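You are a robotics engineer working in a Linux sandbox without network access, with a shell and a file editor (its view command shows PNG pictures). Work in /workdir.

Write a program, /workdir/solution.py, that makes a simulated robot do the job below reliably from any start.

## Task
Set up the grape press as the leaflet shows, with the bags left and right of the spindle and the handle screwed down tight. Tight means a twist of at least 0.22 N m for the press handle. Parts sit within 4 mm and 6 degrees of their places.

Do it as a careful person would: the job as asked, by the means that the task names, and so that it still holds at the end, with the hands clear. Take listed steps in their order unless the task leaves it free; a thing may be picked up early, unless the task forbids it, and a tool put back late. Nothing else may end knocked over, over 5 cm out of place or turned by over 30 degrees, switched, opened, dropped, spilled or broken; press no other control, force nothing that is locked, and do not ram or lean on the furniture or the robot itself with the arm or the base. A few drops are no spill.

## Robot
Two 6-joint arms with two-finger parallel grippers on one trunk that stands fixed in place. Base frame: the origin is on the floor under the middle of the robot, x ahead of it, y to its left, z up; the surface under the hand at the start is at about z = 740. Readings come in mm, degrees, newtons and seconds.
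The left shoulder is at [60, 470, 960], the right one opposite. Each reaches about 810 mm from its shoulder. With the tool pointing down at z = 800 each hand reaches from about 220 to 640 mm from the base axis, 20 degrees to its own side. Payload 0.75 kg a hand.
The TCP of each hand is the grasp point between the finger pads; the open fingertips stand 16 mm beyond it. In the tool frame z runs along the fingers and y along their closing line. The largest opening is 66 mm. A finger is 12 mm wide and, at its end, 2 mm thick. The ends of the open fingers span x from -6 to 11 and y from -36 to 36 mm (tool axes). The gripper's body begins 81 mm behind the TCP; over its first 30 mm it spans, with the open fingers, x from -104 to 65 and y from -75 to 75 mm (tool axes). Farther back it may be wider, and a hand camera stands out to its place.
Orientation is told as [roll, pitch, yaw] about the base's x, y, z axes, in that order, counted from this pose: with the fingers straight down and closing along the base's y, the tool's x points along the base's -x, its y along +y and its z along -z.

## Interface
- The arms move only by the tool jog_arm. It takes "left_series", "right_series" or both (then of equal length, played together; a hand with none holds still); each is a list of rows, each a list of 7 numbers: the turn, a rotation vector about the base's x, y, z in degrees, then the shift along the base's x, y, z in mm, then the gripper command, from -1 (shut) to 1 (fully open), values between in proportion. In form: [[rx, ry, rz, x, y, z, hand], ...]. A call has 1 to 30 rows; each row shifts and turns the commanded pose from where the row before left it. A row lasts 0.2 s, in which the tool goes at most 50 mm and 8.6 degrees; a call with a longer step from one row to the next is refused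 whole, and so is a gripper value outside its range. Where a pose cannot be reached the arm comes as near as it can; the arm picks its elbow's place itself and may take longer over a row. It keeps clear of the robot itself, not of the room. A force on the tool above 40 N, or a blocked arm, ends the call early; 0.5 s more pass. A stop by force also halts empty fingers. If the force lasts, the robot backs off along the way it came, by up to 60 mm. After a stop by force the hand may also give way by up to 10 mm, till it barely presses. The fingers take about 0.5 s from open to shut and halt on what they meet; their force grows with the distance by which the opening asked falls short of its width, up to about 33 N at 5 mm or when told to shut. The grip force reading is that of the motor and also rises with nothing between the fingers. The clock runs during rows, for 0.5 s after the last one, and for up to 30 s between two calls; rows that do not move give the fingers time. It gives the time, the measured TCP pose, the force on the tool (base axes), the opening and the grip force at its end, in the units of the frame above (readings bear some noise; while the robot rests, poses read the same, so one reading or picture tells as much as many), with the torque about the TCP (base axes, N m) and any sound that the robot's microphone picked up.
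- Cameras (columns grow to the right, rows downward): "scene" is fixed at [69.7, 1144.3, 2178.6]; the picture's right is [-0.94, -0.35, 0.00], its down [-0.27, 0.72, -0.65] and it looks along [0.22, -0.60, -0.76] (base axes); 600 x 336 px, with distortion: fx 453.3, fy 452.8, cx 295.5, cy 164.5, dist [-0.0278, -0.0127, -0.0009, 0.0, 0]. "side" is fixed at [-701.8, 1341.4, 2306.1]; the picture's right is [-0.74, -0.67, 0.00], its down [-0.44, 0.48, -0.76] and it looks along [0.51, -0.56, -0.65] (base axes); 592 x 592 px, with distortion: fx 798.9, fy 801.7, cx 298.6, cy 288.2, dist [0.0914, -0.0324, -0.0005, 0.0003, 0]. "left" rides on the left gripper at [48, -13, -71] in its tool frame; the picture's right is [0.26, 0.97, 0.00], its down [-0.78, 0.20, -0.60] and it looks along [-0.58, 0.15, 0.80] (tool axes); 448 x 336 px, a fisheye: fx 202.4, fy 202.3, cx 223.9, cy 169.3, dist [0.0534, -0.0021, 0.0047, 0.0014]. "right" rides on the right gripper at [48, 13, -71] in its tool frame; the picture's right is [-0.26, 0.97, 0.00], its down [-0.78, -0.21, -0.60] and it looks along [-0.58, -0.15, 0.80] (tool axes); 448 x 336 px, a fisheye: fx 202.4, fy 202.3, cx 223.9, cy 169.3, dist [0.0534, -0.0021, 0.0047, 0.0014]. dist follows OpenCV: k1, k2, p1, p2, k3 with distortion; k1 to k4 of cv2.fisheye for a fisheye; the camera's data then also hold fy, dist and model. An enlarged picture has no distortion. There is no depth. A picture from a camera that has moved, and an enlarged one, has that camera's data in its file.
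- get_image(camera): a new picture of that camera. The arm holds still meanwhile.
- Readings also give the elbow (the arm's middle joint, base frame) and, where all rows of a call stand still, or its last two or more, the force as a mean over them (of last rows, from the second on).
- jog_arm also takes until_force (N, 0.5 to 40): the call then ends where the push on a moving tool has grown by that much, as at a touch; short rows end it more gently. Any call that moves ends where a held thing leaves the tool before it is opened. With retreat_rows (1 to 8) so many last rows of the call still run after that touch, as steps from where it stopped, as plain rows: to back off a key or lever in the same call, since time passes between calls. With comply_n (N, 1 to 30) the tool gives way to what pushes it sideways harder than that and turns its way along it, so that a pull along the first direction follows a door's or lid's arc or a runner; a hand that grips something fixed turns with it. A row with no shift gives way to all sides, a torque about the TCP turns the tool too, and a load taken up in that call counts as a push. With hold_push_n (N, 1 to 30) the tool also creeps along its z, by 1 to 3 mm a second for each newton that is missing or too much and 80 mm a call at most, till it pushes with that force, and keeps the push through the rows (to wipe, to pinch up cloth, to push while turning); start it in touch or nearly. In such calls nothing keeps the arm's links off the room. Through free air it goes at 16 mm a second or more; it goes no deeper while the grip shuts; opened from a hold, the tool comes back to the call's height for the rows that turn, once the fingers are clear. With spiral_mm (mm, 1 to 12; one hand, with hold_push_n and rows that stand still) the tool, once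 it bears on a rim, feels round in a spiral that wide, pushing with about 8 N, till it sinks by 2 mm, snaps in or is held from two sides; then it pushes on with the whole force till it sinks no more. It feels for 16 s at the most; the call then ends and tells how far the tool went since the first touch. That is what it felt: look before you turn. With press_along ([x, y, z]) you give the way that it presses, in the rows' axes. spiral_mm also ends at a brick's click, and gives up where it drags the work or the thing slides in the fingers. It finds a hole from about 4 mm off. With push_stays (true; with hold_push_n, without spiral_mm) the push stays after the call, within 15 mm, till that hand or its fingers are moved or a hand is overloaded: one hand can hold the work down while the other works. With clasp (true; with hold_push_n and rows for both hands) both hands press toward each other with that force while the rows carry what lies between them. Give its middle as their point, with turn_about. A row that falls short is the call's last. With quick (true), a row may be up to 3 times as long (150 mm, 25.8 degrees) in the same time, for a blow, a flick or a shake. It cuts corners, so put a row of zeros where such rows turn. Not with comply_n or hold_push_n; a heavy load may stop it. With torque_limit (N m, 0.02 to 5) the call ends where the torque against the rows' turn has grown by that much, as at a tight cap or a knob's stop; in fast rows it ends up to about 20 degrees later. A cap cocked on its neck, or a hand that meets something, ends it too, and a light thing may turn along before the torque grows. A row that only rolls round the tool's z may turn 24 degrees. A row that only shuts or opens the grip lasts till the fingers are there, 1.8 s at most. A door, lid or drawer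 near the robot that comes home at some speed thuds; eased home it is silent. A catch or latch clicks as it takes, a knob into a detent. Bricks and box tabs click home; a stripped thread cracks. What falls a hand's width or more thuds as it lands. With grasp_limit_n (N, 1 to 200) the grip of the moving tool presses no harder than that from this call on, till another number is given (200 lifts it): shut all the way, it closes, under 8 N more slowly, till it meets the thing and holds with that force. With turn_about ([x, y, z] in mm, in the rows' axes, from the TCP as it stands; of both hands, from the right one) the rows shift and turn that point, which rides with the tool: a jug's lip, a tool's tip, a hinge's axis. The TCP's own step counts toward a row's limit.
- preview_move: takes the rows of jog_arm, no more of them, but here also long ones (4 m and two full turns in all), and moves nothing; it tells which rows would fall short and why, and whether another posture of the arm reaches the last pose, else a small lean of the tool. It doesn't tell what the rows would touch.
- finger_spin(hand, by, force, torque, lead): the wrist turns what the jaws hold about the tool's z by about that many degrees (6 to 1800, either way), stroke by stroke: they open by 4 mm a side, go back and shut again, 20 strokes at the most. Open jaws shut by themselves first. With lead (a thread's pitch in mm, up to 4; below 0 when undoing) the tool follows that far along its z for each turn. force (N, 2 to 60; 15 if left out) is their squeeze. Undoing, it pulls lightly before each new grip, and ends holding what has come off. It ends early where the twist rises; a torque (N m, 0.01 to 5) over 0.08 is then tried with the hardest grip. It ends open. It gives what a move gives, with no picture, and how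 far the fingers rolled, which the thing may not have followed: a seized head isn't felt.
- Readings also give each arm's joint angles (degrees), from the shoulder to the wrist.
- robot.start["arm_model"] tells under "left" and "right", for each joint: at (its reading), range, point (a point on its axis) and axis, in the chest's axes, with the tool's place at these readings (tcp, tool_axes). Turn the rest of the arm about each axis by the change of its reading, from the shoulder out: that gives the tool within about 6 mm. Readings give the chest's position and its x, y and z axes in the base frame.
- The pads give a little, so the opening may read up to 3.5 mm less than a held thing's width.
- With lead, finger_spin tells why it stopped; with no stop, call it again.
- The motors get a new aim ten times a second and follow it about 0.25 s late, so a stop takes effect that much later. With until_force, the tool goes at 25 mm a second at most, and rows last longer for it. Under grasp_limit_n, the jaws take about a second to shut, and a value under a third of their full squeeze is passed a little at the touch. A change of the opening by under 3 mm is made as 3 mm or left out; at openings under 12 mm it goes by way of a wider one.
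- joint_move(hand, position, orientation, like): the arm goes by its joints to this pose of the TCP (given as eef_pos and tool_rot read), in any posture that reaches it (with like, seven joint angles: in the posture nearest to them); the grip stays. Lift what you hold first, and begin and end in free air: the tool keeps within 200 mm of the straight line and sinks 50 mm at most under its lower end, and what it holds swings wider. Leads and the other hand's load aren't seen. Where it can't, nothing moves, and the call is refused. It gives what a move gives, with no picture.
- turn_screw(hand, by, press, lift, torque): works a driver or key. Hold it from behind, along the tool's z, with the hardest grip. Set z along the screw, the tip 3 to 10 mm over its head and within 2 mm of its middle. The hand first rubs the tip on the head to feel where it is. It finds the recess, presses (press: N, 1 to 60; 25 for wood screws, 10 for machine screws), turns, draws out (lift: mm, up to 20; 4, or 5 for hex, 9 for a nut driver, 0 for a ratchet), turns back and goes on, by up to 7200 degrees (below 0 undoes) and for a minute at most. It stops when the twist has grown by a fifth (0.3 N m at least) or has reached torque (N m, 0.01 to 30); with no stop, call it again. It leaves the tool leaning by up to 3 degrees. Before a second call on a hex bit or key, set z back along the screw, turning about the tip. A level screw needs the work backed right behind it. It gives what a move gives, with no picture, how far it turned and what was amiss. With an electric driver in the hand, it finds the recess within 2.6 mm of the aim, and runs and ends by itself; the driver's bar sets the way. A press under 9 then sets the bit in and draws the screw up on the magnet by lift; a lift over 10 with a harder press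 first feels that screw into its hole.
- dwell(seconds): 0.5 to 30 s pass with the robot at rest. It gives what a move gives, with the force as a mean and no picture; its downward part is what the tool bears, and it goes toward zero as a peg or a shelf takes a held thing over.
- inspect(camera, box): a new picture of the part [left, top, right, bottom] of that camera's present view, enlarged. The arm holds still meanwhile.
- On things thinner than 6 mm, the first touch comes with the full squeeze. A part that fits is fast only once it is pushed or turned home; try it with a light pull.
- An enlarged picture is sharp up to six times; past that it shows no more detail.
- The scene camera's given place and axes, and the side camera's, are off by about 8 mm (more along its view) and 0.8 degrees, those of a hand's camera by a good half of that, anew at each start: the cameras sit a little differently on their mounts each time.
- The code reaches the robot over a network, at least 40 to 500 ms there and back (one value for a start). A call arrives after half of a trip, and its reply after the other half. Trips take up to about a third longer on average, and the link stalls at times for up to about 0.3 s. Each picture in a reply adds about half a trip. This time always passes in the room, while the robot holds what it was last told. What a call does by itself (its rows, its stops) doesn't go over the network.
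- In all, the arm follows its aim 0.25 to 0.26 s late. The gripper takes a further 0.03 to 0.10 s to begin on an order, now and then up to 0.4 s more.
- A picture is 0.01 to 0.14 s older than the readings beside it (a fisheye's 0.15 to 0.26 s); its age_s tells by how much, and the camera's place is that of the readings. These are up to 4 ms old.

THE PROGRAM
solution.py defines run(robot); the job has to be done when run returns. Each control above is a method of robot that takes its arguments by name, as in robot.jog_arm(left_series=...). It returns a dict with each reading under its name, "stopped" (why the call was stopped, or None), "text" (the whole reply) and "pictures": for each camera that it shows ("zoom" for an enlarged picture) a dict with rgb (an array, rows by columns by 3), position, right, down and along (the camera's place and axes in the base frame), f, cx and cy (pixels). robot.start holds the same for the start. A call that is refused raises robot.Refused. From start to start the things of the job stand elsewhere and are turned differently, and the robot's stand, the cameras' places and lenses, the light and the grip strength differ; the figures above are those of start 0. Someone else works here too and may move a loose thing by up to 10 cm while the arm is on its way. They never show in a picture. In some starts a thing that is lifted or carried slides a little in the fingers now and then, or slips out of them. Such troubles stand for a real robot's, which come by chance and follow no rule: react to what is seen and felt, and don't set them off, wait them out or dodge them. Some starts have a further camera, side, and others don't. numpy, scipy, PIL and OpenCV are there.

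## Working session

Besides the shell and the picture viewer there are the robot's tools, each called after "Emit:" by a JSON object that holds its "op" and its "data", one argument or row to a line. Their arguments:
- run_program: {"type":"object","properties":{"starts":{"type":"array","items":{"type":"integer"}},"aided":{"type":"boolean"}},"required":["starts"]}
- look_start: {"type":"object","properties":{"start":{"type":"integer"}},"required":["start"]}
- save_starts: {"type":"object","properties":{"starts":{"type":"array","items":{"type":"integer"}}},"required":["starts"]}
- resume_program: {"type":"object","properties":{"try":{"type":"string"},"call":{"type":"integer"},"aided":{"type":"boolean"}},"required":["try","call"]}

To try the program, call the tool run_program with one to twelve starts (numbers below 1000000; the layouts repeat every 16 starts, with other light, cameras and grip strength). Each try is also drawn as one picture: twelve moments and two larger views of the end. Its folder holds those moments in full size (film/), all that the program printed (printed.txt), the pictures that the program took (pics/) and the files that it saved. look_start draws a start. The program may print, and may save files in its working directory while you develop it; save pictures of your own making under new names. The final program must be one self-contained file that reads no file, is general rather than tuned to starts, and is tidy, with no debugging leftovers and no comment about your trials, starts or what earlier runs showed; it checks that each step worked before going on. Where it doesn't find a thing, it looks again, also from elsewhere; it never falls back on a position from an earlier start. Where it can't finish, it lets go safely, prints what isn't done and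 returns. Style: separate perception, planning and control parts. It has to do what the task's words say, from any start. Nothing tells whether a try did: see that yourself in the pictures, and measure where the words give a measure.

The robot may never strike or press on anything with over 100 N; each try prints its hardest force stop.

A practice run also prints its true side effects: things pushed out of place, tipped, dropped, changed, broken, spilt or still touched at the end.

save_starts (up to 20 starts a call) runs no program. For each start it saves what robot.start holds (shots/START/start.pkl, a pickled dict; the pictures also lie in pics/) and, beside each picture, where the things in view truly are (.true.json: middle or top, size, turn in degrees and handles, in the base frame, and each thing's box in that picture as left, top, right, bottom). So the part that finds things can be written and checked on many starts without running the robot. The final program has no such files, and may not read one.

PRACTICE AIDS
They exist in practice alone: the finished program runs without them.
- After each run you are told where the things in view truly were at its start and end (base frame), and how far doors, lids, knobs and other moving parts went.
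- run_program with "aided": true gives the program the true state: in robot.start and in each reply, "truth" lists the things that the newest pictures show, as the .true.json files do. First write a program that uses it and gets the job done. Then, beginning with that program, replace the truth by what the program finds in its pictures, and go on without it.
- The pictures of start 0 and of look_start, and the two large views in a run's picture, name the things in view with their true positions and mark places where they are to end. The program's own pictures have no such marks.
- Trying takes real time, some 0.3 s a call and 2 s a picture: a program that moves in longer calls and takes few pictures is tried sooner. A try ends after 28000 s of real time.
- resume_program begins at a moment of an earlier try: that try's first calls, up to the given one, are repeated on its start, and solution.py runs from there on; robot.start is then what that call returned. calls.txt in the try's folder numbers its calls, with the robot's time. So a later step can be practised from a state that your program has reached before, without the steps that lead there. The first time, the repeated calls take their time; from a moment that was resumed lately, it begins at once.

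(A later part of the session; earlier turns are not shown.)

```bash
cd /workdir && cat src/50_planning.py
```

```text
# ======================================================================================
# Planning
# ======================================================================================

class Relief:
    """Height map of the things on the table, widened by a safety margin."""
    CELL, ORIGIN, SIZE = 1.5, np.array([100.0, -900.0]), (640, 1200)

    def __init__(self, things):
        self.heights = np.full(self.SIZE, TABLE_Z, np.float32)
        bodies = [apply(pose, solid.corners) for thing in things for solid, pose in thing.solids()]
        for corners in sorted(bodies, key=lambda corners: corners[:, 2].max()):
            cells = (corners[:, :2] - self.ORIGIN)[:, ::-1] / self.CELL
            outline = cv2.convexHull(np.round(16 * cells).astype(np.int32))
            cv2.fillConvexPoly(self.heights, outline, float(corners[:, 2].max()), shift=4)
        self.widened = {0: self.heights}

    def depth(self, points, margin):
        """How far the deepest point of each set lies under the surface (negative: above it)."""
        cells = int(round(margin / self.CELL))
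        if cells not in self.widened:
            disc = cv2.getStructuringElement(cv2.MORPH_ELLIPSE, (2 * cells + 1,) * 2)
            self.widened[cells] = cv2.dilate(self.heights, disc)
        index = np.clip((points[..., :2] - self.ORIGIN) / self.CELL + 0.5, 0, np.subtract(self.SIZE, 1)).astype(int)
        return (self.widened[cells][index[..., 0], index[..., 1]] - points[..., 2]).max(-1)


class Space:
    """Where one arm, with what it holds, can go among the things and beside the other arm."""

    def __init__(self, model, things, other_balls, opening, load=None):
        self.model, self.hand, self.other_balls = model, model.hand, other_balls
        self.relief, self.rng = Relief(things), np.random.default_rng(0)
        shape = GRIPPER[self.hand]
        self.points, self.load_balls = shape.points(opening)[shape.sparse], np.empty((0, 4))
        if load:
            self.points = np.vstack([self.points, apply(load.pose, load.kind.points)])
            self.load_balls = np.append(load.middle(), load.kind.radius)[None]

    def apart(self, joints):
        """Gap to the other arm."""
        centres, radii = arm_balls(self.hand, joints, self.load_balls)
        other_centres, other_radii = self.other_balls
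        gaps = np.linalg.norm(centres[..., None, :] - other_centres, axis=-1) - radii[:, None] - other_radii
        return gaps.min((-1, -2))

    def free(self, joints, margin):
        frames = arm_frames(self.hand, joints)
        return ((self.relief.depth(apply(frames[-1], self.points), margin) < -margin)
                & (self.relief.depth(apply(frames[2], FOREARM_POINTS), margin) < -margin)
                & (self.apart(joints) > margin))

    def connects(self, start, goal, margin):
        steps = int(np.abs(goal - start).max() * 12 / margin) + 2
        return all(self.free(np.linspace(start, goal, count), margin).all() for count in (6, steps))

    def climb(self, joints, margin):
        """Postures straight up from the given one until the hand is in free air, or None."""
        pose, rungs = tool_pose(self.hand, joints), [joints]
        for height in np.arange(10, 330, 10):
            if self.free(rungs[-1], margin):
                return rungs
            rungs.append(solve_joints(self.hand, shift(z=height) @ pose, min(JOINT_LOW[2], joints[2])))
            if self.model.room(rungs[-1]) < -5 or np.abs(rungs[-1] - rungs[-2]).max() > 25:
                break
            if self.apart(rungs[-1]) < min(10, self.apart(joints) - 3):
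                break
        return None

    def cross(self, start, goal, margin):
        """Corner postures of a short free path between two free postures, or None."""
        if self.connects(start, goal, margin):
            return [start, goal]
        weights = np.array([3, 3, 2.5, 1, 1, 0.6])
        for corners, scatter in ((1, 18), (1, 40), (2, 25), (2, 45)):
            along = np.sort(self.rng.uniform(0, 1, (400, corners, 1)), axis=1)
            vias = start + along * (goal - start) + self.rng.normal(size=(400, corners, 6)) * scatter / weights ** 0.5
            vias = np.clip(vias, JOINT_LOW + 5, JOINT_HIGH - 5)
            paths = [[start, *via, goal] for via in vias[self.free(vias, margin + 10).all(1)]]
            paths.sort(key=lambda path: np.linalg.norm(np.diff(path, axis=0) * weights, axis=1).sum())
            for path in paths[:60]:
                if all(self.connects(a, b, margin) for a, b in zip(path, path[1:])):
                    return path
        return None

    def route(self, start, goal):
        """The way up, the way across and the way down, as lists of postures; None if there is none."""
        for margin in (24, 12):
            up, down = self.climb(start, margin), self.climb(goal, margin)
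            across = up and down and self.cross(up[-1], down[-1], margin)
            if across:
                return up, across, down[::-1]
        return None


def look_postures(model, target, distances, elevations=range(15, 90, 10)):
    """Postures whose camera has the target in the part of its picture that the fingers leave free."""
    sight = unit(np.array([-0.24, -CAMERA_ON_TOOL[model.hand][1] / 200, 1.0]))
    to_tool = screw(np.r_[np.degrees(np.cross(sight, UP)), 0, 0, 0]) @ shift(*-CAMERA_ON_TOOL[model.hand])
    azimuth, elevation, roll = (grid.ravel() for grid in np.meshgrid(range(0, 360, 12), elevations, range(0, 360, 20)))
    aims = shift(*target) @ turn(2, azimuth) @ turn(1, -90 - elevation) @ turn(2, roll)
    joints = solve_joints(model.hand, np.vstack([aims @ shift(z=-distance) @ to_tool for distance in distances]))
    return joints[model.room(joints) > 7]


def spread_postures(postures, count):
    """So many of the postures, as unlike each other as can be, in an order that keeps the way short."""
    scaled = postures / np.maximum(postures.std(0), 1)
    chosen = [int(np.argmin(np.linalg.norm(scaled - scaled.mean(0), axis=1)))]
    while len(chosen) < count:
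        chosen.append(int(np.linalg.norm(scaled[:, None] - scaled[chosen], axis=2).min(1).argmax()))
    tour = [chosen.pop(0)]
    while chosen:
        tour.append(chosen.pop(int(np.abs(postures[chosen] - postures[tour[-1]]).max(1).argmin())))
    return postures[tour]


class Option:
    """One hand with one grasp at one pose of a part; drop is how far above it the hand has to let go."""

    def __init__(self, hand, grasp, part_pose, cost, drop):
        self.hand, self.grasp, self.part_pose, self.cost, self.drop = hand, grasp, part_pose, cost, drop

    def tool(self):
        return self.part_pose @ self.grasp.pose


def posture_cost(model, joints):
    """Grows toward the ends of the joints' ranges, most toward the stretched elbow."""
    stretch = np.maximum(0, 1 - (joints[..., 2] - JOINT_LOW[2]) / 35)
    return np.maximum(0, 1 - model.room(joints) / 20) ** 2 + stretch ** 2


def hand_options(model, grasps, poses, relief, gap, most_drop):
    """For each grasp the best of the part's poses at which this hand can use it, or None."""
    hand, poses = model.hand, np.array(poses)
    tools = poses[None] @ np.array([grasp.pose for grasp in grasps])[:, None]
    joints, highest, raised = (solve_joints(hand, shift(z=z) @ tools, least)
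                               for z, least in ((0, 0), (most_drop, 0), (120, JOINT_LOW[2])))
    room, most_room = model.room(joints), model.room(highest)
    usable = (np.maximum(room, most_room) >= 0) & (model.room(raised) >= -3) & (np.abs(raised - joints).max(-1) < 75)
    least_drops = most_drop * np.clip(-room / np.maximum(most_room - room, 1e-6), 0, 1)
    postures = posture_cost(model, joints) + 0.15 * angle_between(poses[:, :3, 2], UP)
    result = []
    for index, grasp in enumerate(grasps):
        best = None
        points = GRIPPER[hand].points(min(grasp.width + gap, MAX_OPENING))
        for which in sorted(np.flatnonzero(usable[index]), key=postures[index].__getitem__):
            cost = grasp.cost + postures[index, which]
            if best and cost >= best.cost:
                break
            placed = apply(tools[index, which], points)
            drop = max(least_drops[index, which], relief.depth(placed, 1.5) + 0.5)
            if drop > most_drop:
                continue
            if relief.depth(apply(arm_frames(hand, joints[index, which])[2], FOREARM_POINTS), 15) > -10:
                continue
            crowding = sum(np.clip(relief.depth(placed[points[:, 2] < -10], margin) + margin - drop, 0, 12)
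                           for margin in (3, 6))
            cost += 0.08 * drop + 0.05 * crowding
            if not best or cost < best.cost:
                best = Option(hand, grasp, poses[which], cost, drop)
        result.append(best)
    return result


def options(models, kind, poses, relief, gap, most_drop=0.0):
    poses = [pose @ twist for pose in poses for twist in kind.turns]
    return [option for hand in HANDS for option in hand_options(models[hand], kind.grasps, poses, relief, gap, most_drop)]


def pick_options(models, kind, pose, others):
    """A part that is out of reach otherwise may be taken askew, so that the grip tips it."""
    pivot = shift(z=kind.height - 15)
    poses = [pose @ pivot @ turn(1, lean) @ inverse(pivot) for lean in kind.leans]
    return options(models, kind, poses, Relief(others + [Thing(kind, pose)]), kind.pick_gap)


def place_options(models, kind, poses, others):
    return options(models, kind, poses, Relief(others), kind.release_gap, kind.most_drop)


class Carry:
    """One hand takes a thing up with one option and sets it down at a place with another."""

    def __init__(self, thing, place, pick, drop_off):
        self.thing, self.place, self.pick, self.drop_off = thing, place, pick, drop_off
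        self.cost = pick.cost + drop_off.cost


def carries(thing, place, picks, drop_offs):
    return [Carry(thing, place, pick, drop_off) for pick, drop_off in zip(picks, drop_offs) if pick and drop_off]


def cheapest(choices):
    return min(choices, key=lambda choice: choice.cost, default=None)


def table_rests(kind, base, things, count=14):
    """Free places on the table, well spread, those near the robot's middle first."""
    relief, yaws = Relief(things), turn(2, np.arange(0, 360 / kind.symmetry, 30))
    spots = [shift(x, y, TABLE_Z) for x in base[0, 3] + np.arange(kind.radius - 240, 150, 20) for y in range(-520, 521, 20)]
    spots.sort(key=lambda spot: np.hypot(spot[0, 3] - 250, spot[1, 3]))
    chosen, rests = [], []
    for spot in spots:
        if len(chosen) < count and all(np.linalg.norm(spot - other) > 55 for other in chosen):
            free = relief.depth(apply(spot @ yaws, kind.points), 15) < 1
            if free.mean() > 0.3:
                chosen.append(spot)
                rests += [Place(kind, spot @ yaw) for yaw in yaws[free]]
    return rests


def plan_carry(models, things, candidates, place, rests):
    """The next carry that gets one of the candidates to the place, by way of a rest if that is safer."""
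    kind = place.kind
    others = {thing: [other for other in things if other is not thing] for thing in candidates}
    picks = {thing: pick_options(models, kind, thing.pose, others[thing]) for thing in candidates}
    best = cheapest(carry for thing in candidates
                    for carry in carries(thing, place, picks[thing], place_options(models, kind, place.poses, others[thing])))
    least = best.cost if best else np.inf
    drop_offs, relief = place_options(models, kind, place.poses, things), Relief(things)
    for rest in rests() if least > 2.2 else ():
        second = cheapest(carries(None, place, pick_options(models, kind, rest.pose, things), drop_offs))
        if second and second.cost + 1 < least:
            down = options(models, kind, [rest.pose], relief, kind.release_gap)
            first = cheapest(carry for thing in candidates for carry in carries(thing, rest, picks[thing], down))
            if first and first.cost + second.cost + 1 < least:
                best, least = first, first.cost + second.cost + 1
    return best


def plan_drop_off(arm, things, places):
    """The best of the places for what an arm holds, as it holds it, and how to set it down there; or None."""
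    kind, relief = arm.load.kind, Relief(things)
    grasp = Grasp(inverse(arm.load.pose), arm.opening + 1)
    choices = [(place, hand_options(arm.model, [grasp], [pose @ twist for pose in place.poses for twist in kind.turns], relief,
                                    kind.release_gap, kind.most_drop if place.mouth or kind is BAG else 0)[0]) for place in places]
    return min((choice for choice in choices if choice[1]), key=lambda choice: choice[1].cost, default=None)


class Crank:
    """Half turns of the handle, with one of its bars between the fingers of the nearer hand.

    A sweep is that bar's clockwise angle round the spindle, counted from the direction of the shoulder.
    """
    RADIUS, FIRST, LAST = 46.0, -105.0, 100.0
    FORK, OPENING = np.array([1.5, 0.0, 3.0]), 25.0  # where the bar lies in the tool frame, and the gap for it

    def __init__(self, models, base):
        self.axis = base[:3, 3]
        self.hand = min(HANDS, key=lambda hand: np.linalg.norm(SHOULDER[hand] - self.axis))
        self.near = heading(SHOULDER[self.hand] - self.axis)
        for self.tilt in range(10, 50, 2):
            poses = [self.tool(sweep, self.axis[2] + SPINDLE_TIP, back) for sweep in (self.FIRST, self.LAST) for back in (0, 45)]
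            if models[self.hand].room(solve_joints(self.hand, np.array(poses))).min() > 12:
                break

    def tool(self, sweep, level, back=0.0):
        """The tool's pose at a sweep when the handle's underside is at a level, drawn back along the fingers."""
        bar = polar(1.0, self.near - sweep)
        along = polar(-np.sin(np.radians(self.tilt)), self.near, -np.cos(np.radians(self.tilt)))
        closing = unit(np.cross(along, bar))
        pose = shift(*self.axis[:2] + self.RADIUS * bar[:2], level + BAR_HEIGHT)
        pose[:3, :3] = np.c_[np.cross(closing, along), closing, along]
        return pose @ shift(*-self.FORK) @ shift(z=-back)

    def sweep(self, tool):
        return wrap(self.near - heading(apply(tool, self.FORK) - self.axis))

    def handle_sweep(self, handle):
        """The sweep of the bar that is to be pushed next."""
        return (self.near - heading(handle[:3, 0]) - self.FIRST) % 180 + self.FIRST

    def onward(self, sweep):
        return polar(1.0, self.near - sweep - 90)


class MouthSearch:
    """Where a mouth is likely to be, given the spots at which a part has landed on its rim."""

    def __init__(self):
        self.spots = np.dstack(np.mgrid[-4:4.1:0.25, -4:4.1:0.25])
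        radius = np.linalg.norm(self.spots, axis=-1)
        self.belief = np.exp(-0.5 * (radius / 0.7) ** 2) + 0.04 * np.exp(-0.5 * (radius / 2) ** 2)

    def missed_at(self, spot):
        self.belief *= 1 - 0.75 / (1 + (np.abs(self.spots - spot).max(-1) / 0.9) ** 4)

    def best_spot(self):
        return self.spots.reshape(-1, 2)[cv2.GaussianBlur(self.belief, (0, 0), 3).argmax()]
```

```bash
cd /workdir && cat src/60_control.py src/70_workcell.py
```

```text
# ======================================================================================
# Control
# ======================================================================================

LOG = []  # DEV
class Trouble(Exception):
    """A step did not go as planned."""


class GiveUp(Exception):
    """The job cannot be finished."""


class Blocked(Trouble):
    """A hand does not get down to where it was sent."""


def reported_tool(reply, hand):
    pose = shift(*reply[hand + "_eef_pos"])
    pose[:3, :3] = Rotation.from_euler("xyz", reply[hand + "_tool_rot"], degrees=True).as_matrix()
    return pose @ TOOL_DOWN


def reported_camera(picture):
    pose = shift(*picture["position"])
    axes = np.array([picture["right"], picture["down"], picture["along"]]).T
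    pose[:3, :3] = Rotation.from_matrix(axes).as_matrix()
    return pose


class Arm:
    """One arm with its gripper and camera. Poses and joint angles are true ones, not readings."""
    # The soft joints come to rest off their aim: by their weight, and by friction against the last motion.
    DROOP, DROOP_PER_LOAD = np.array([0, -0.33, 0, 0, 0, 0]), np.array([0, 0.16, 0.19, 0.2, 0, 0])
    LAG, LAG_PER_LOAD = np.array([0.07, 0.28, 0.35, 0.15, 0.17, 0.08]), np.array([0, 0.055, 0, 0, 0, 0])
    DEAD_BAND = np.array([0.06, 0.3, 0.25, 0.15, 0.15, 0.2])
    GIVE = 0.19  # degrees per N m

    def __init__(self, robot, hand):
        self.robot, self.hand, self.lens = robot, hand, robot.start["pictures"][hand]
        self.model = ArmModel(hand, inverse(reported_tool(robot.start, hand)) @ reported_camera(self.lens))
        self.take_readings(robot.start)
        self.aim = reported_tool(robot.start, hand)  # the commanded pose, as the robot has it
        self.grip, self.interrupted = 1.0, False
        self.trim, self.direction = np.zeros(6), np.zeros(6)
        self.load, self.held_width = None, 0.0  # the Thing in the hand, with its pose in the tool frame

    def take_readings(self, reply):
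        """Joint readings, made finer by the reported tool pose."""
        coarse, back = np.delete(reply[self.hand + "_joint angles"], 2), inverse(reported_tool(reply, self.hand))

        def residuals(joints):
            miss = back @ tool_pose(self.hand, joints)
            return np.r_[(joints - coarse) / 0.04, miss[:3, 3] / 0.1, rotation_vector(miss) / 0.07]

        self.readings = robust_fit(residuals, coarse, 0, 1, iterations=1)
        self.opening, self.squeeze = reply[self.hand + "_grip_width"], reply[self.hand + "_finger_force"]
        self.reply = reply

    def joints(self):
        return self.model.true_joints(self.readings)

    def pose(self):
        return tool_pose(self.hand, self.joints())

    def load_pose(self):
        return self.pose() @ self.load.pose

    def solids(self):
        return arm_solids(self.hand, self.joints(), self.opening)

    def balls(self, joints=None):
        load = [np.append(self.load.middle(), self.load.kind.radius)] if self.load else np.empty((0, 4))
        return arm_balls(self.hand, self.joints() if joints is None else joints, load)

    def row_to(self, aim):
        """Rows that take the commanded pose to a new aim."""
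        step = np.r_[rotation_vector(aim @ inverse(self.aim)), aim[:3, 3] - self.aim[:3, 3]]
        count = int(max(np.linalg.norm(step[:3]) / 8.4, np.linalg.norm(step[3:]) / 49)) + 1
        self.aim = aim
        return [[*map(float, step / count), self.grip]] * count

    def play(self, rows):
        for first in range(0, len(rows), 30):
            reply = self.robot.jog_arm(**{self.hand + "_series": rows[first:first + 30]})
            self.take_readings(reply)
            if reply["stopped"]:
                self.aim, self.interrupted = reported_tool(reply, self.hand), True
                raise Trouble(f"the {self.hand} arm stopped: {reply['stopped']}")

    def synchronise(self, rise):
        """Rise, then give the robot an absolute aim, from which later rows count."""
        self.play(self.row_to(shift(z=rise) @ self.aim))
        angles = Rotation.from_matrix((self.aim @ TOOL_DOWN)[:3, :3]).as_euler("xyz", degrees=True)
        try:
            self.take_readings(self.robot.joint_move(
                hand=self.hand, position=self.aim[:3, 3].tolist(), orientation=angles.tolist(),
                like=np.insert(self.readings, 2, 0).tolist()))
        except self.robot.Refused as refusal:
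            print(f"The {self.hand} arm goes on from its reckoned aim: {refusal}")
        self.interrupted = False

    def rows_through(self, postures, extra=0.0, still_shoulder=False):
        """One row for each posture, aimed so that the soft joints end up there."""
        rows, last = [], self.joints()
        shoulder = solve_joints(self.hand, self.aim)[1]
        for joints in postures:
            moving = np.abs(joints - last) > self.DEAD_BAND
            self.direction = np.where(moving, np.sign(joints - last), self.direction)
            last = np.where(moving, joints, last)
            torques = gravity_torques(self.hand, joints)
            ahead = self.direction * (self.LAG + self.LAG_PER_LOAD * np.abs(torques))
            aim = self.model.readings(joints) + ahead - self.DROOP - self.DROOP_PER_LOAD * torques + self.trim + extra
            aim[1:3] = shoulder if still_shoulder else min(aim[1], JOINT_HIGH[1] + 0.9), max(aim[2], 15.0)
            rows += self.row_to(tool_pose(self.hand, aim))
        return rows

    def paced(self, corners, pace):
        """Postures along the corners, about pace mm apart, with gentle ends."""
        corners = np.array(corners)
        legs = np.diff(corners, axis=0)
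        travel = np.linalg.norm(np.diff(tool_pose(self.hand, corners)[:, :3, 3], axis=0), axis=1)
        marks = np.r_[0, np.cumsum(np.maximum(travel, 7 * np.abs(legs).max(1)) + 1e-6)]
        share = np.linspace(0, 1, int(1.3 * marks[-1] / pace) + 2)[1:]
        share = 0.4 * share + 0.3 * (1 - np.cos(np.pi * share))
        return [np.array([np.interp(s * marks[-1], marks, column) for column in corners.T]) for s in share]

    def follow(self, route):
        up, across, down = route
        postures = self.paced(up, 18) if len(up) > 1 else []
        for leg in zip(across, across[1:]):
            postures += self.paced(leg, 40)
        postures += self.paced(down, 18) if len(down) > 1 else []
        self.trim *= 0.5
        self.play(self.rows_through(postures + postures[-1:]))

    def without_shoulder(self, pose, point):
        """A posture that takes a point of the tool to its aim by the less sticky joints alone, or None."""
        def residuals(others):
            tool = tool_pose(self.hand, np.insert(others, 1, now[1]))
            return np.r_[(apply(tool, point) - apply(pose, point)) / 0.25, rotation_vector(tool @ inverse(pose))]

        now, exact = self.joints(), solve_joints(self.hand, pose)
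        others = robust_fit(residuals, np.delete(exact, 1), 0, 1, iterations=2)
        good = abs(exact[1] - now[1]) < 1.2 and np.linalg.norm(residuals(others)) < 0.8 and others[1] > JOINT_LOW[2] - 4
        return np.insert(others, 1, now[1]) if good else None

    def glide(self, pose, point=PAD, pace=8.0, push=0.0, toward=-UP):
        """Go straight to a pose nearby, pressing the point on with so many newtons. Returns the joints' shortfall."""
        start = self.pose()
        step = np.r_[rotation_vector(pose @ inverse(start)), pose[:3, 3] - start[:3, 3]]
        count = int(max(np.linalg.norm(step[3:]), 4 * np.linalg.norm(step[:3])) / pace) + 1
        poses = [shift(*start[:3, 3]) @ screw(step * (i + 1) / count) @ shift(*-start[:3, 3]) @ start for i in range(count)]
        postures = list(solve_joints(self.hand, np.array(poses), JOINT_LOW[2] - 4))
        fine = self.without_shoulder(pose, point)
        if fine is not None:
            postures = list(np.linspace(self.joints(), fine, count + 1)[1:])
        pressing = joint_torques(self.hand, arm_frames(self.hand, postures[-1]), [(5, push, apply(pose, point))], toward)
        self.play(self.rows_through(postures + postures[-1:], self.GIVE * pressing, fine is not None))
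        LOG.append(dict(hand=self.hand, fine=fine is not None, want=postures[-1], got=self.joints(), start=solve_joints(self.hand, start), readings=self.readings, aim=solve_joints(self.hand, self.aim), trim=self.trim.copy(), direction=self.direction.copy(), push=push, n=self.robot.n, miss=self.miss(pose, point), step=step, load=self.load and self.load.kind.name))  # DEV
        return (postures[-1] - self.joints()) * [1, fine is None, 1, 1, 1, 1]

    def miss(self, pose, point):
        """How far a point of the tool frame is from where the pose would put it."""
        return apply(self.pose(), point) - apply(pose, point)

    def settle(self, pose, point, tolerance, rise_tolerance=3.0, tries=4):
        """Glide and trim until a point of the tool frame is within the tolerances, sideways and in height."""
        for attempt in range(max(tries, 5)):
            shortfall, miss = self.glide(pose, point), self.miss(pose, point)
            size = np.linalg.norm(miss)
            self.trim = np.clip(self.trim + (min(0.7, 5 / size) if size > 2.5 else 0.4) * shortfall, -3, 3)
            close = np.hypot(*miss[:2]) < tolerance and abs(miss[2]) < rise_tolerance
            if abs(miss[2]) > 5: print('      far', attempt, miss.round(1), shortfall.round(2), self.direction, self.trim.round(2))  # DEV
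            if close or (attempt + 1 >= tries and miss[2] < 6):
                return
        self.trim = np.zeros(6)
        raise Blocked(f"the {self.hand} hand is held up by something")

    def hold_load_at(self, pose, tolerance, rise_tolerance=3.0, tries=4):
        self.settle(pose @ inverse(self.load.pose), self.load.pose[:3, 3], tolerance, rise_tolerance, tries)

    def trace(self, poses):
        """Pass through the poses, one to a row."""
        postures = list(solve_joints(self.hand, np.array(poses), JOINT_LOW[2] - 4))
        self.play(self.rows_through(postures + postures[-1:]))

    def rise(self, height):
        self.glide(shift(z=height) @ self.pose())

    def open_to(self, opening):
        self.grip = float(np.clip(2 * opening / MAX_OPENING - 1, -1, 1))
        self.play(self.row_to(self.aim) * 3)

    def blank_view(self, joints=None):
        """What the camera's geometry is at a posture, without taking a picture."""
        return View(self.lens, self.model.camera(self.joints() if joints is None else joints))

    def picture(self, points=None, border=0.1, wait=True):
        """The camera's whole view, or the part of it round the points, enlarged."""
        if wait:
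            self.take_readings(self.robot.dwell(seconds=0.5))
        view = self.blank_view()
        if points is None:
            return View(self.robot.get_image(camera=self.hand)["pictures"][self.hand], view.pose)
        pixels = np.clip(view.project(points), 0, view.size)
        middle, half = (pixels.min(0) + pixels.max(0)) / 2, max((0.5 + border) * np.ptp(pixels, axis=0).max(), 35)
        corners = np.r_[np.maximum(middle - half, 0), np.minimum(middle + half, view.size)]
        return View(self.robot.inspect(camera=self.hand, box=[int(c) for c in corners])["pictures"]["zoom"], view.pose)


class Workcell:
    """Both arms and what is known of the table."""

    def __init__(self, robot):
        self.arms = {hand: Arm(robot, hand) for hand in HANDS}
        self.things = [Thing(STAND, shift(z=TABLE_Z)), Thing(UNSEEN, shift(z=TABLE_Z))]
        self.base = None

    @property
    def models(self):
        return {hand: arm.model for hand, arm in self.arms.items()}

    def space(self, arm, other_joints=None):
        other = self.arms[OTHER[arm.hand]]
        things = self.things if self.base is None else self.things + [Thing(MOVED, self.base)]
        return Space(arm.model, things, other.balls(other_joints), arm.opening, arm.load)

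    def travel(self, arm, goal, later=()):
        """Go to a posture; the other arm makes way for it, and for the postures that come later."""
        space = self.space(arm)
        route = space.route(arm.joints(), goal) if space.apart(np.array([goal, *later])).min() > 20 else None
        if route is None:
            self.park(self.arms[OTHER[arm.hand]])
            route = self.space(arm).route(arm.joints(), goal)
        if route is None:
            raise Trouble(f"the {arm.hand} arm finds no free way")
        arm.follow(route)

    def park(self, arm):
        if np.abs(arm.joints() - PARKED).max() < 5:
            return
        route = self.space(arm).route(arm.joints(), PARKED)
        if route is None:
            raise Trouble(f"the {arm.hand} arm finds no free way back")
        arm.follow(route)

    def screens(self, but=()):
        """All solids that may hide something."""
        owners = [thing for thing in self.things if len(thing.kind.edges)] + list(self.arms.values())
        solids = [solid for owner in owners if owner not in but for solid in owner.solids()]
        for arm in self.arms.values():
            if arm.load and arm.load not in but and arm not in but:
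                solids += Thing(arm.load.kind, arm.load_pose()).solids()
        return solids

    def wake(self):
        """Bring both arms from wherever they stand to their own sides."""
        for arm in self.arms.values():
            arm.synchronise(max(15.0, TABLE_Z + 320 - arm.aim[2, 3]))
        for arm in sorted(self.arms.values(), key=lambda arm: MIRROR[arm.hand] * arm.aim[1, 3]):
            self.park(arm)

    def free_looks(self, arm, target, distances, margin, elevations=range(15, 90, 10)):
        postures = look_postures(arm.model, target, distances, elevations)
        postures = postures[np.random.default_rng(0).permutation(len(postures))[:900]]
        return postures[self.space(arm).free(postures, margin)]

    def sight_base(self, arm, rough):
        """Measure the base from where the arm is. While the arm's errors are unknown, find it first."""
        pose, spread = self.base, [0.7, 0.7, 0.7, 4, 4, 4]
        if rough:
            middle = find_base(arm.picture())
            if middle is None:
                return None
            pose, spread = shift(middle[0], middle[1], TABLE_Z), [3.5, 3.5, 4.5, 9, 9, 10]
        view = arm.picture(apply(pose, BASE.solids[0].corners), border=0.12)
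        view.screens = arm.solids()
        fits = [fit_pose(BASE, pose, [view], spread, pose @ shift(z=SOCKET_TOP))]
        while fits[-1].share < 0.7 and len(fits) < 4:
            pose = max(fits, key=lambda fit: fit.share).pose
            fits.append(fit_pose(BASE, pose, [view], [3, 3, 3, 4, 4, 7], pose @ shift(z=SOCKET_TOP)))
        fit = max(fits, key=lambda fit: fit.share)
        return Sighting(arm.hand, arm.readings, view, fit) if fit.share > 0.55 and fit.count > 150 else None

    def learn(self, sightings):
        start = shift(535, 0, TABLE_Z) if self.base is None else self.base
        models, self.base = calibrate(self.models, start, sightings)
        for hand, arm in self.arms.items():
            arm.model = models[hand]

    def calibrate_arms(self):
        """Look at the base from many postures, to learn where it is and how each arm misreads."""
        sightings = []
        for hand, arm in self.arms.items():
            target = np.array([535, -50, TABLE_Z + 50]) if self.base is None else apply(self.base, [0, 0, 50])
            postures = self.free_looks(arm, target, [420], 60, [45, 55, 65])
            for posture in spread_postures(postures, 6):
                self.travel(arm, posture)
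                sightings += filter(None, [self.sight_base(arm, rough=True)])
                if any(sighting.hand == hand for sighting in sightings):
                    break
            else:
                raise Trouble("the base is not to be seen")
            self.learn(sightings)
            self.things[1:] = [Thing(CLUTTER, self.base), Thing(BASE, self.base), Thing(LEAFLET, self.base)]
            postures = self.free_looks(arm, apply(self.base, [0, 0, 50]), [240, 300, 380], 50, range(25, 80, 10))
            for posture in spread_postures(postures, 12):
                self.travel(arm, posture)
                sightings += filter(None, [self.sight_base(arm, sum(s.hand == hand for s in sightings) < 4)])
                self.learn(sightings)
            if sum(sighting.hand == hand for sighting in sightings) < 6:
                raise Trouble(f"the {hand} camera does not see the base well")
            self.park(arm)
        self.things[1:] = [Thing(CLUTTER, self.base), Thing(BASE, self.base), Thing(LEAFLET, self.base)]

    def overlook(self, arm, target, distances, turn_away=0):
        """A wide picture of a place, from as steeply above as the arm can manage."""
        postures = self.free_looks(arm, target, distances, 30, range(35, 95, 10))
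        if not len(postures):
            return None
        steepness = -unit(target - arm.model.camera(postures)[:, :3, 3])[:, 2]
        order = np.argsort(np.abs(postures - arm.joints()).max(1) / 600 - steepness)
        self.travel(arm, postures[order[min(turn_away, len(order) - 1)]])
        view = arm.picture()
        view.screens = [solid for any_arm in self.arms.values() for solid in any_arm.solids()]
        return view

    def overlook_table(self, turn_away=0):
        views = []
        for hand, arm in self.arms.items():
            for x, y in ((-110, 420), (110, 420), (110, 200), (-110, 200), (-190, 30)):
                views.append(self.overlook(arm, apply(self.base, [x, -MIRROR[hand] * y, 0]), [340, 400], turn_away))
            self.park(arm)
        return [view for view in views if view]

    def others(self, thing):
        return [other for other in self.things if other is not thing]

    def loose(self, kind):
        return [thing for thing in self.things if thing.kind is kind and not thing.in_place]

    def survey(self):
        """Find all the parts on the table; look again from other postures while any is missing."""
        wanted = {FULL_RACK: 1, BAG: 2, HOOP: 1, BOARD: 1, SPACER: 2, WASHER: 1, HANDLE: 1}
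        views, middle = [], self.base[:2, 3]
        for turn_away in (0, 12, 40):
            views += self.overlook_table(turn_away)
            found = [Thing(BASE, self.base)]
            for kind, count in wanted.items():
                screens = [solid for thing in found for solid in thing.solids()]
                fits = spot(kind, [view.behind(screens) for view in views], middle - [310, 650], middle + [290, 650], count)
                found += [Thing(kind, fit.pose) for fit in fits]
            if len(found) == 1 + sum(wanted.values()):
                break
        else:
            missing = [kind.name for kind, count in wanted.items() if sum(thing.kind is kind for thing in found) < count]
            raise Trouble("not found: " + ", ".join(missing))
        rack = found.pop(1).pose
        self.things = [Thing(STAND, shift(z=TABLE_Z)), Thing(LEAFLET, self.base), Thing(RACK, rack), *found]
        self.things += [Thing(STAVE, rack @ slot) for slot in RACK_SLOTS]

    def find_again(self, thing):
        """Look for a part round where it was last, from several sides, and then all over the table."""
        screens = self.screens(but=[thing, *self.arms.values()])
        last, views = thing.middle(), []

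        def search(middle, reach):
            seen = [view.behind(screens) for view in views]
            fit = best_fit(thing.kind, thing.pose, seen, [0.4, 0.4, 3, 3, 3, 1.5], widenings=[1])
            fits = [fit] if fit.share > 0.65 else spot(thing.kind, seen, middle[:2] - reach, middle[:2] + reach)
            if fits:
                log('again', thing.kind.name, fits[0], thing.pose)  # DEV
                thing.pose, thing.lost = fits[0].pose, False
            return bool(fits)

        nearer, farther = sorted(self.arms.values(), key=lambda arm: np.linalg.norm(SHOULDER[arm.hand] - last))
        for arm, turn_away in ((nearer, 0), (nearer, 25), (farther, 0)):
            self.park(self.arms[OTHER[arm.hand]])
            views += filter(None, [self.overlook(arm, last, [280, 350], turn_away)])
            if views and search(last, 180):
                return
        self.park(farther)
        views += self.overlook_table()
        if not search(self.base[:3, 3], np.array([310, 650])):
            raise GiveUp(f"the {thing.kind.name} is not to be found standing on the table")
```

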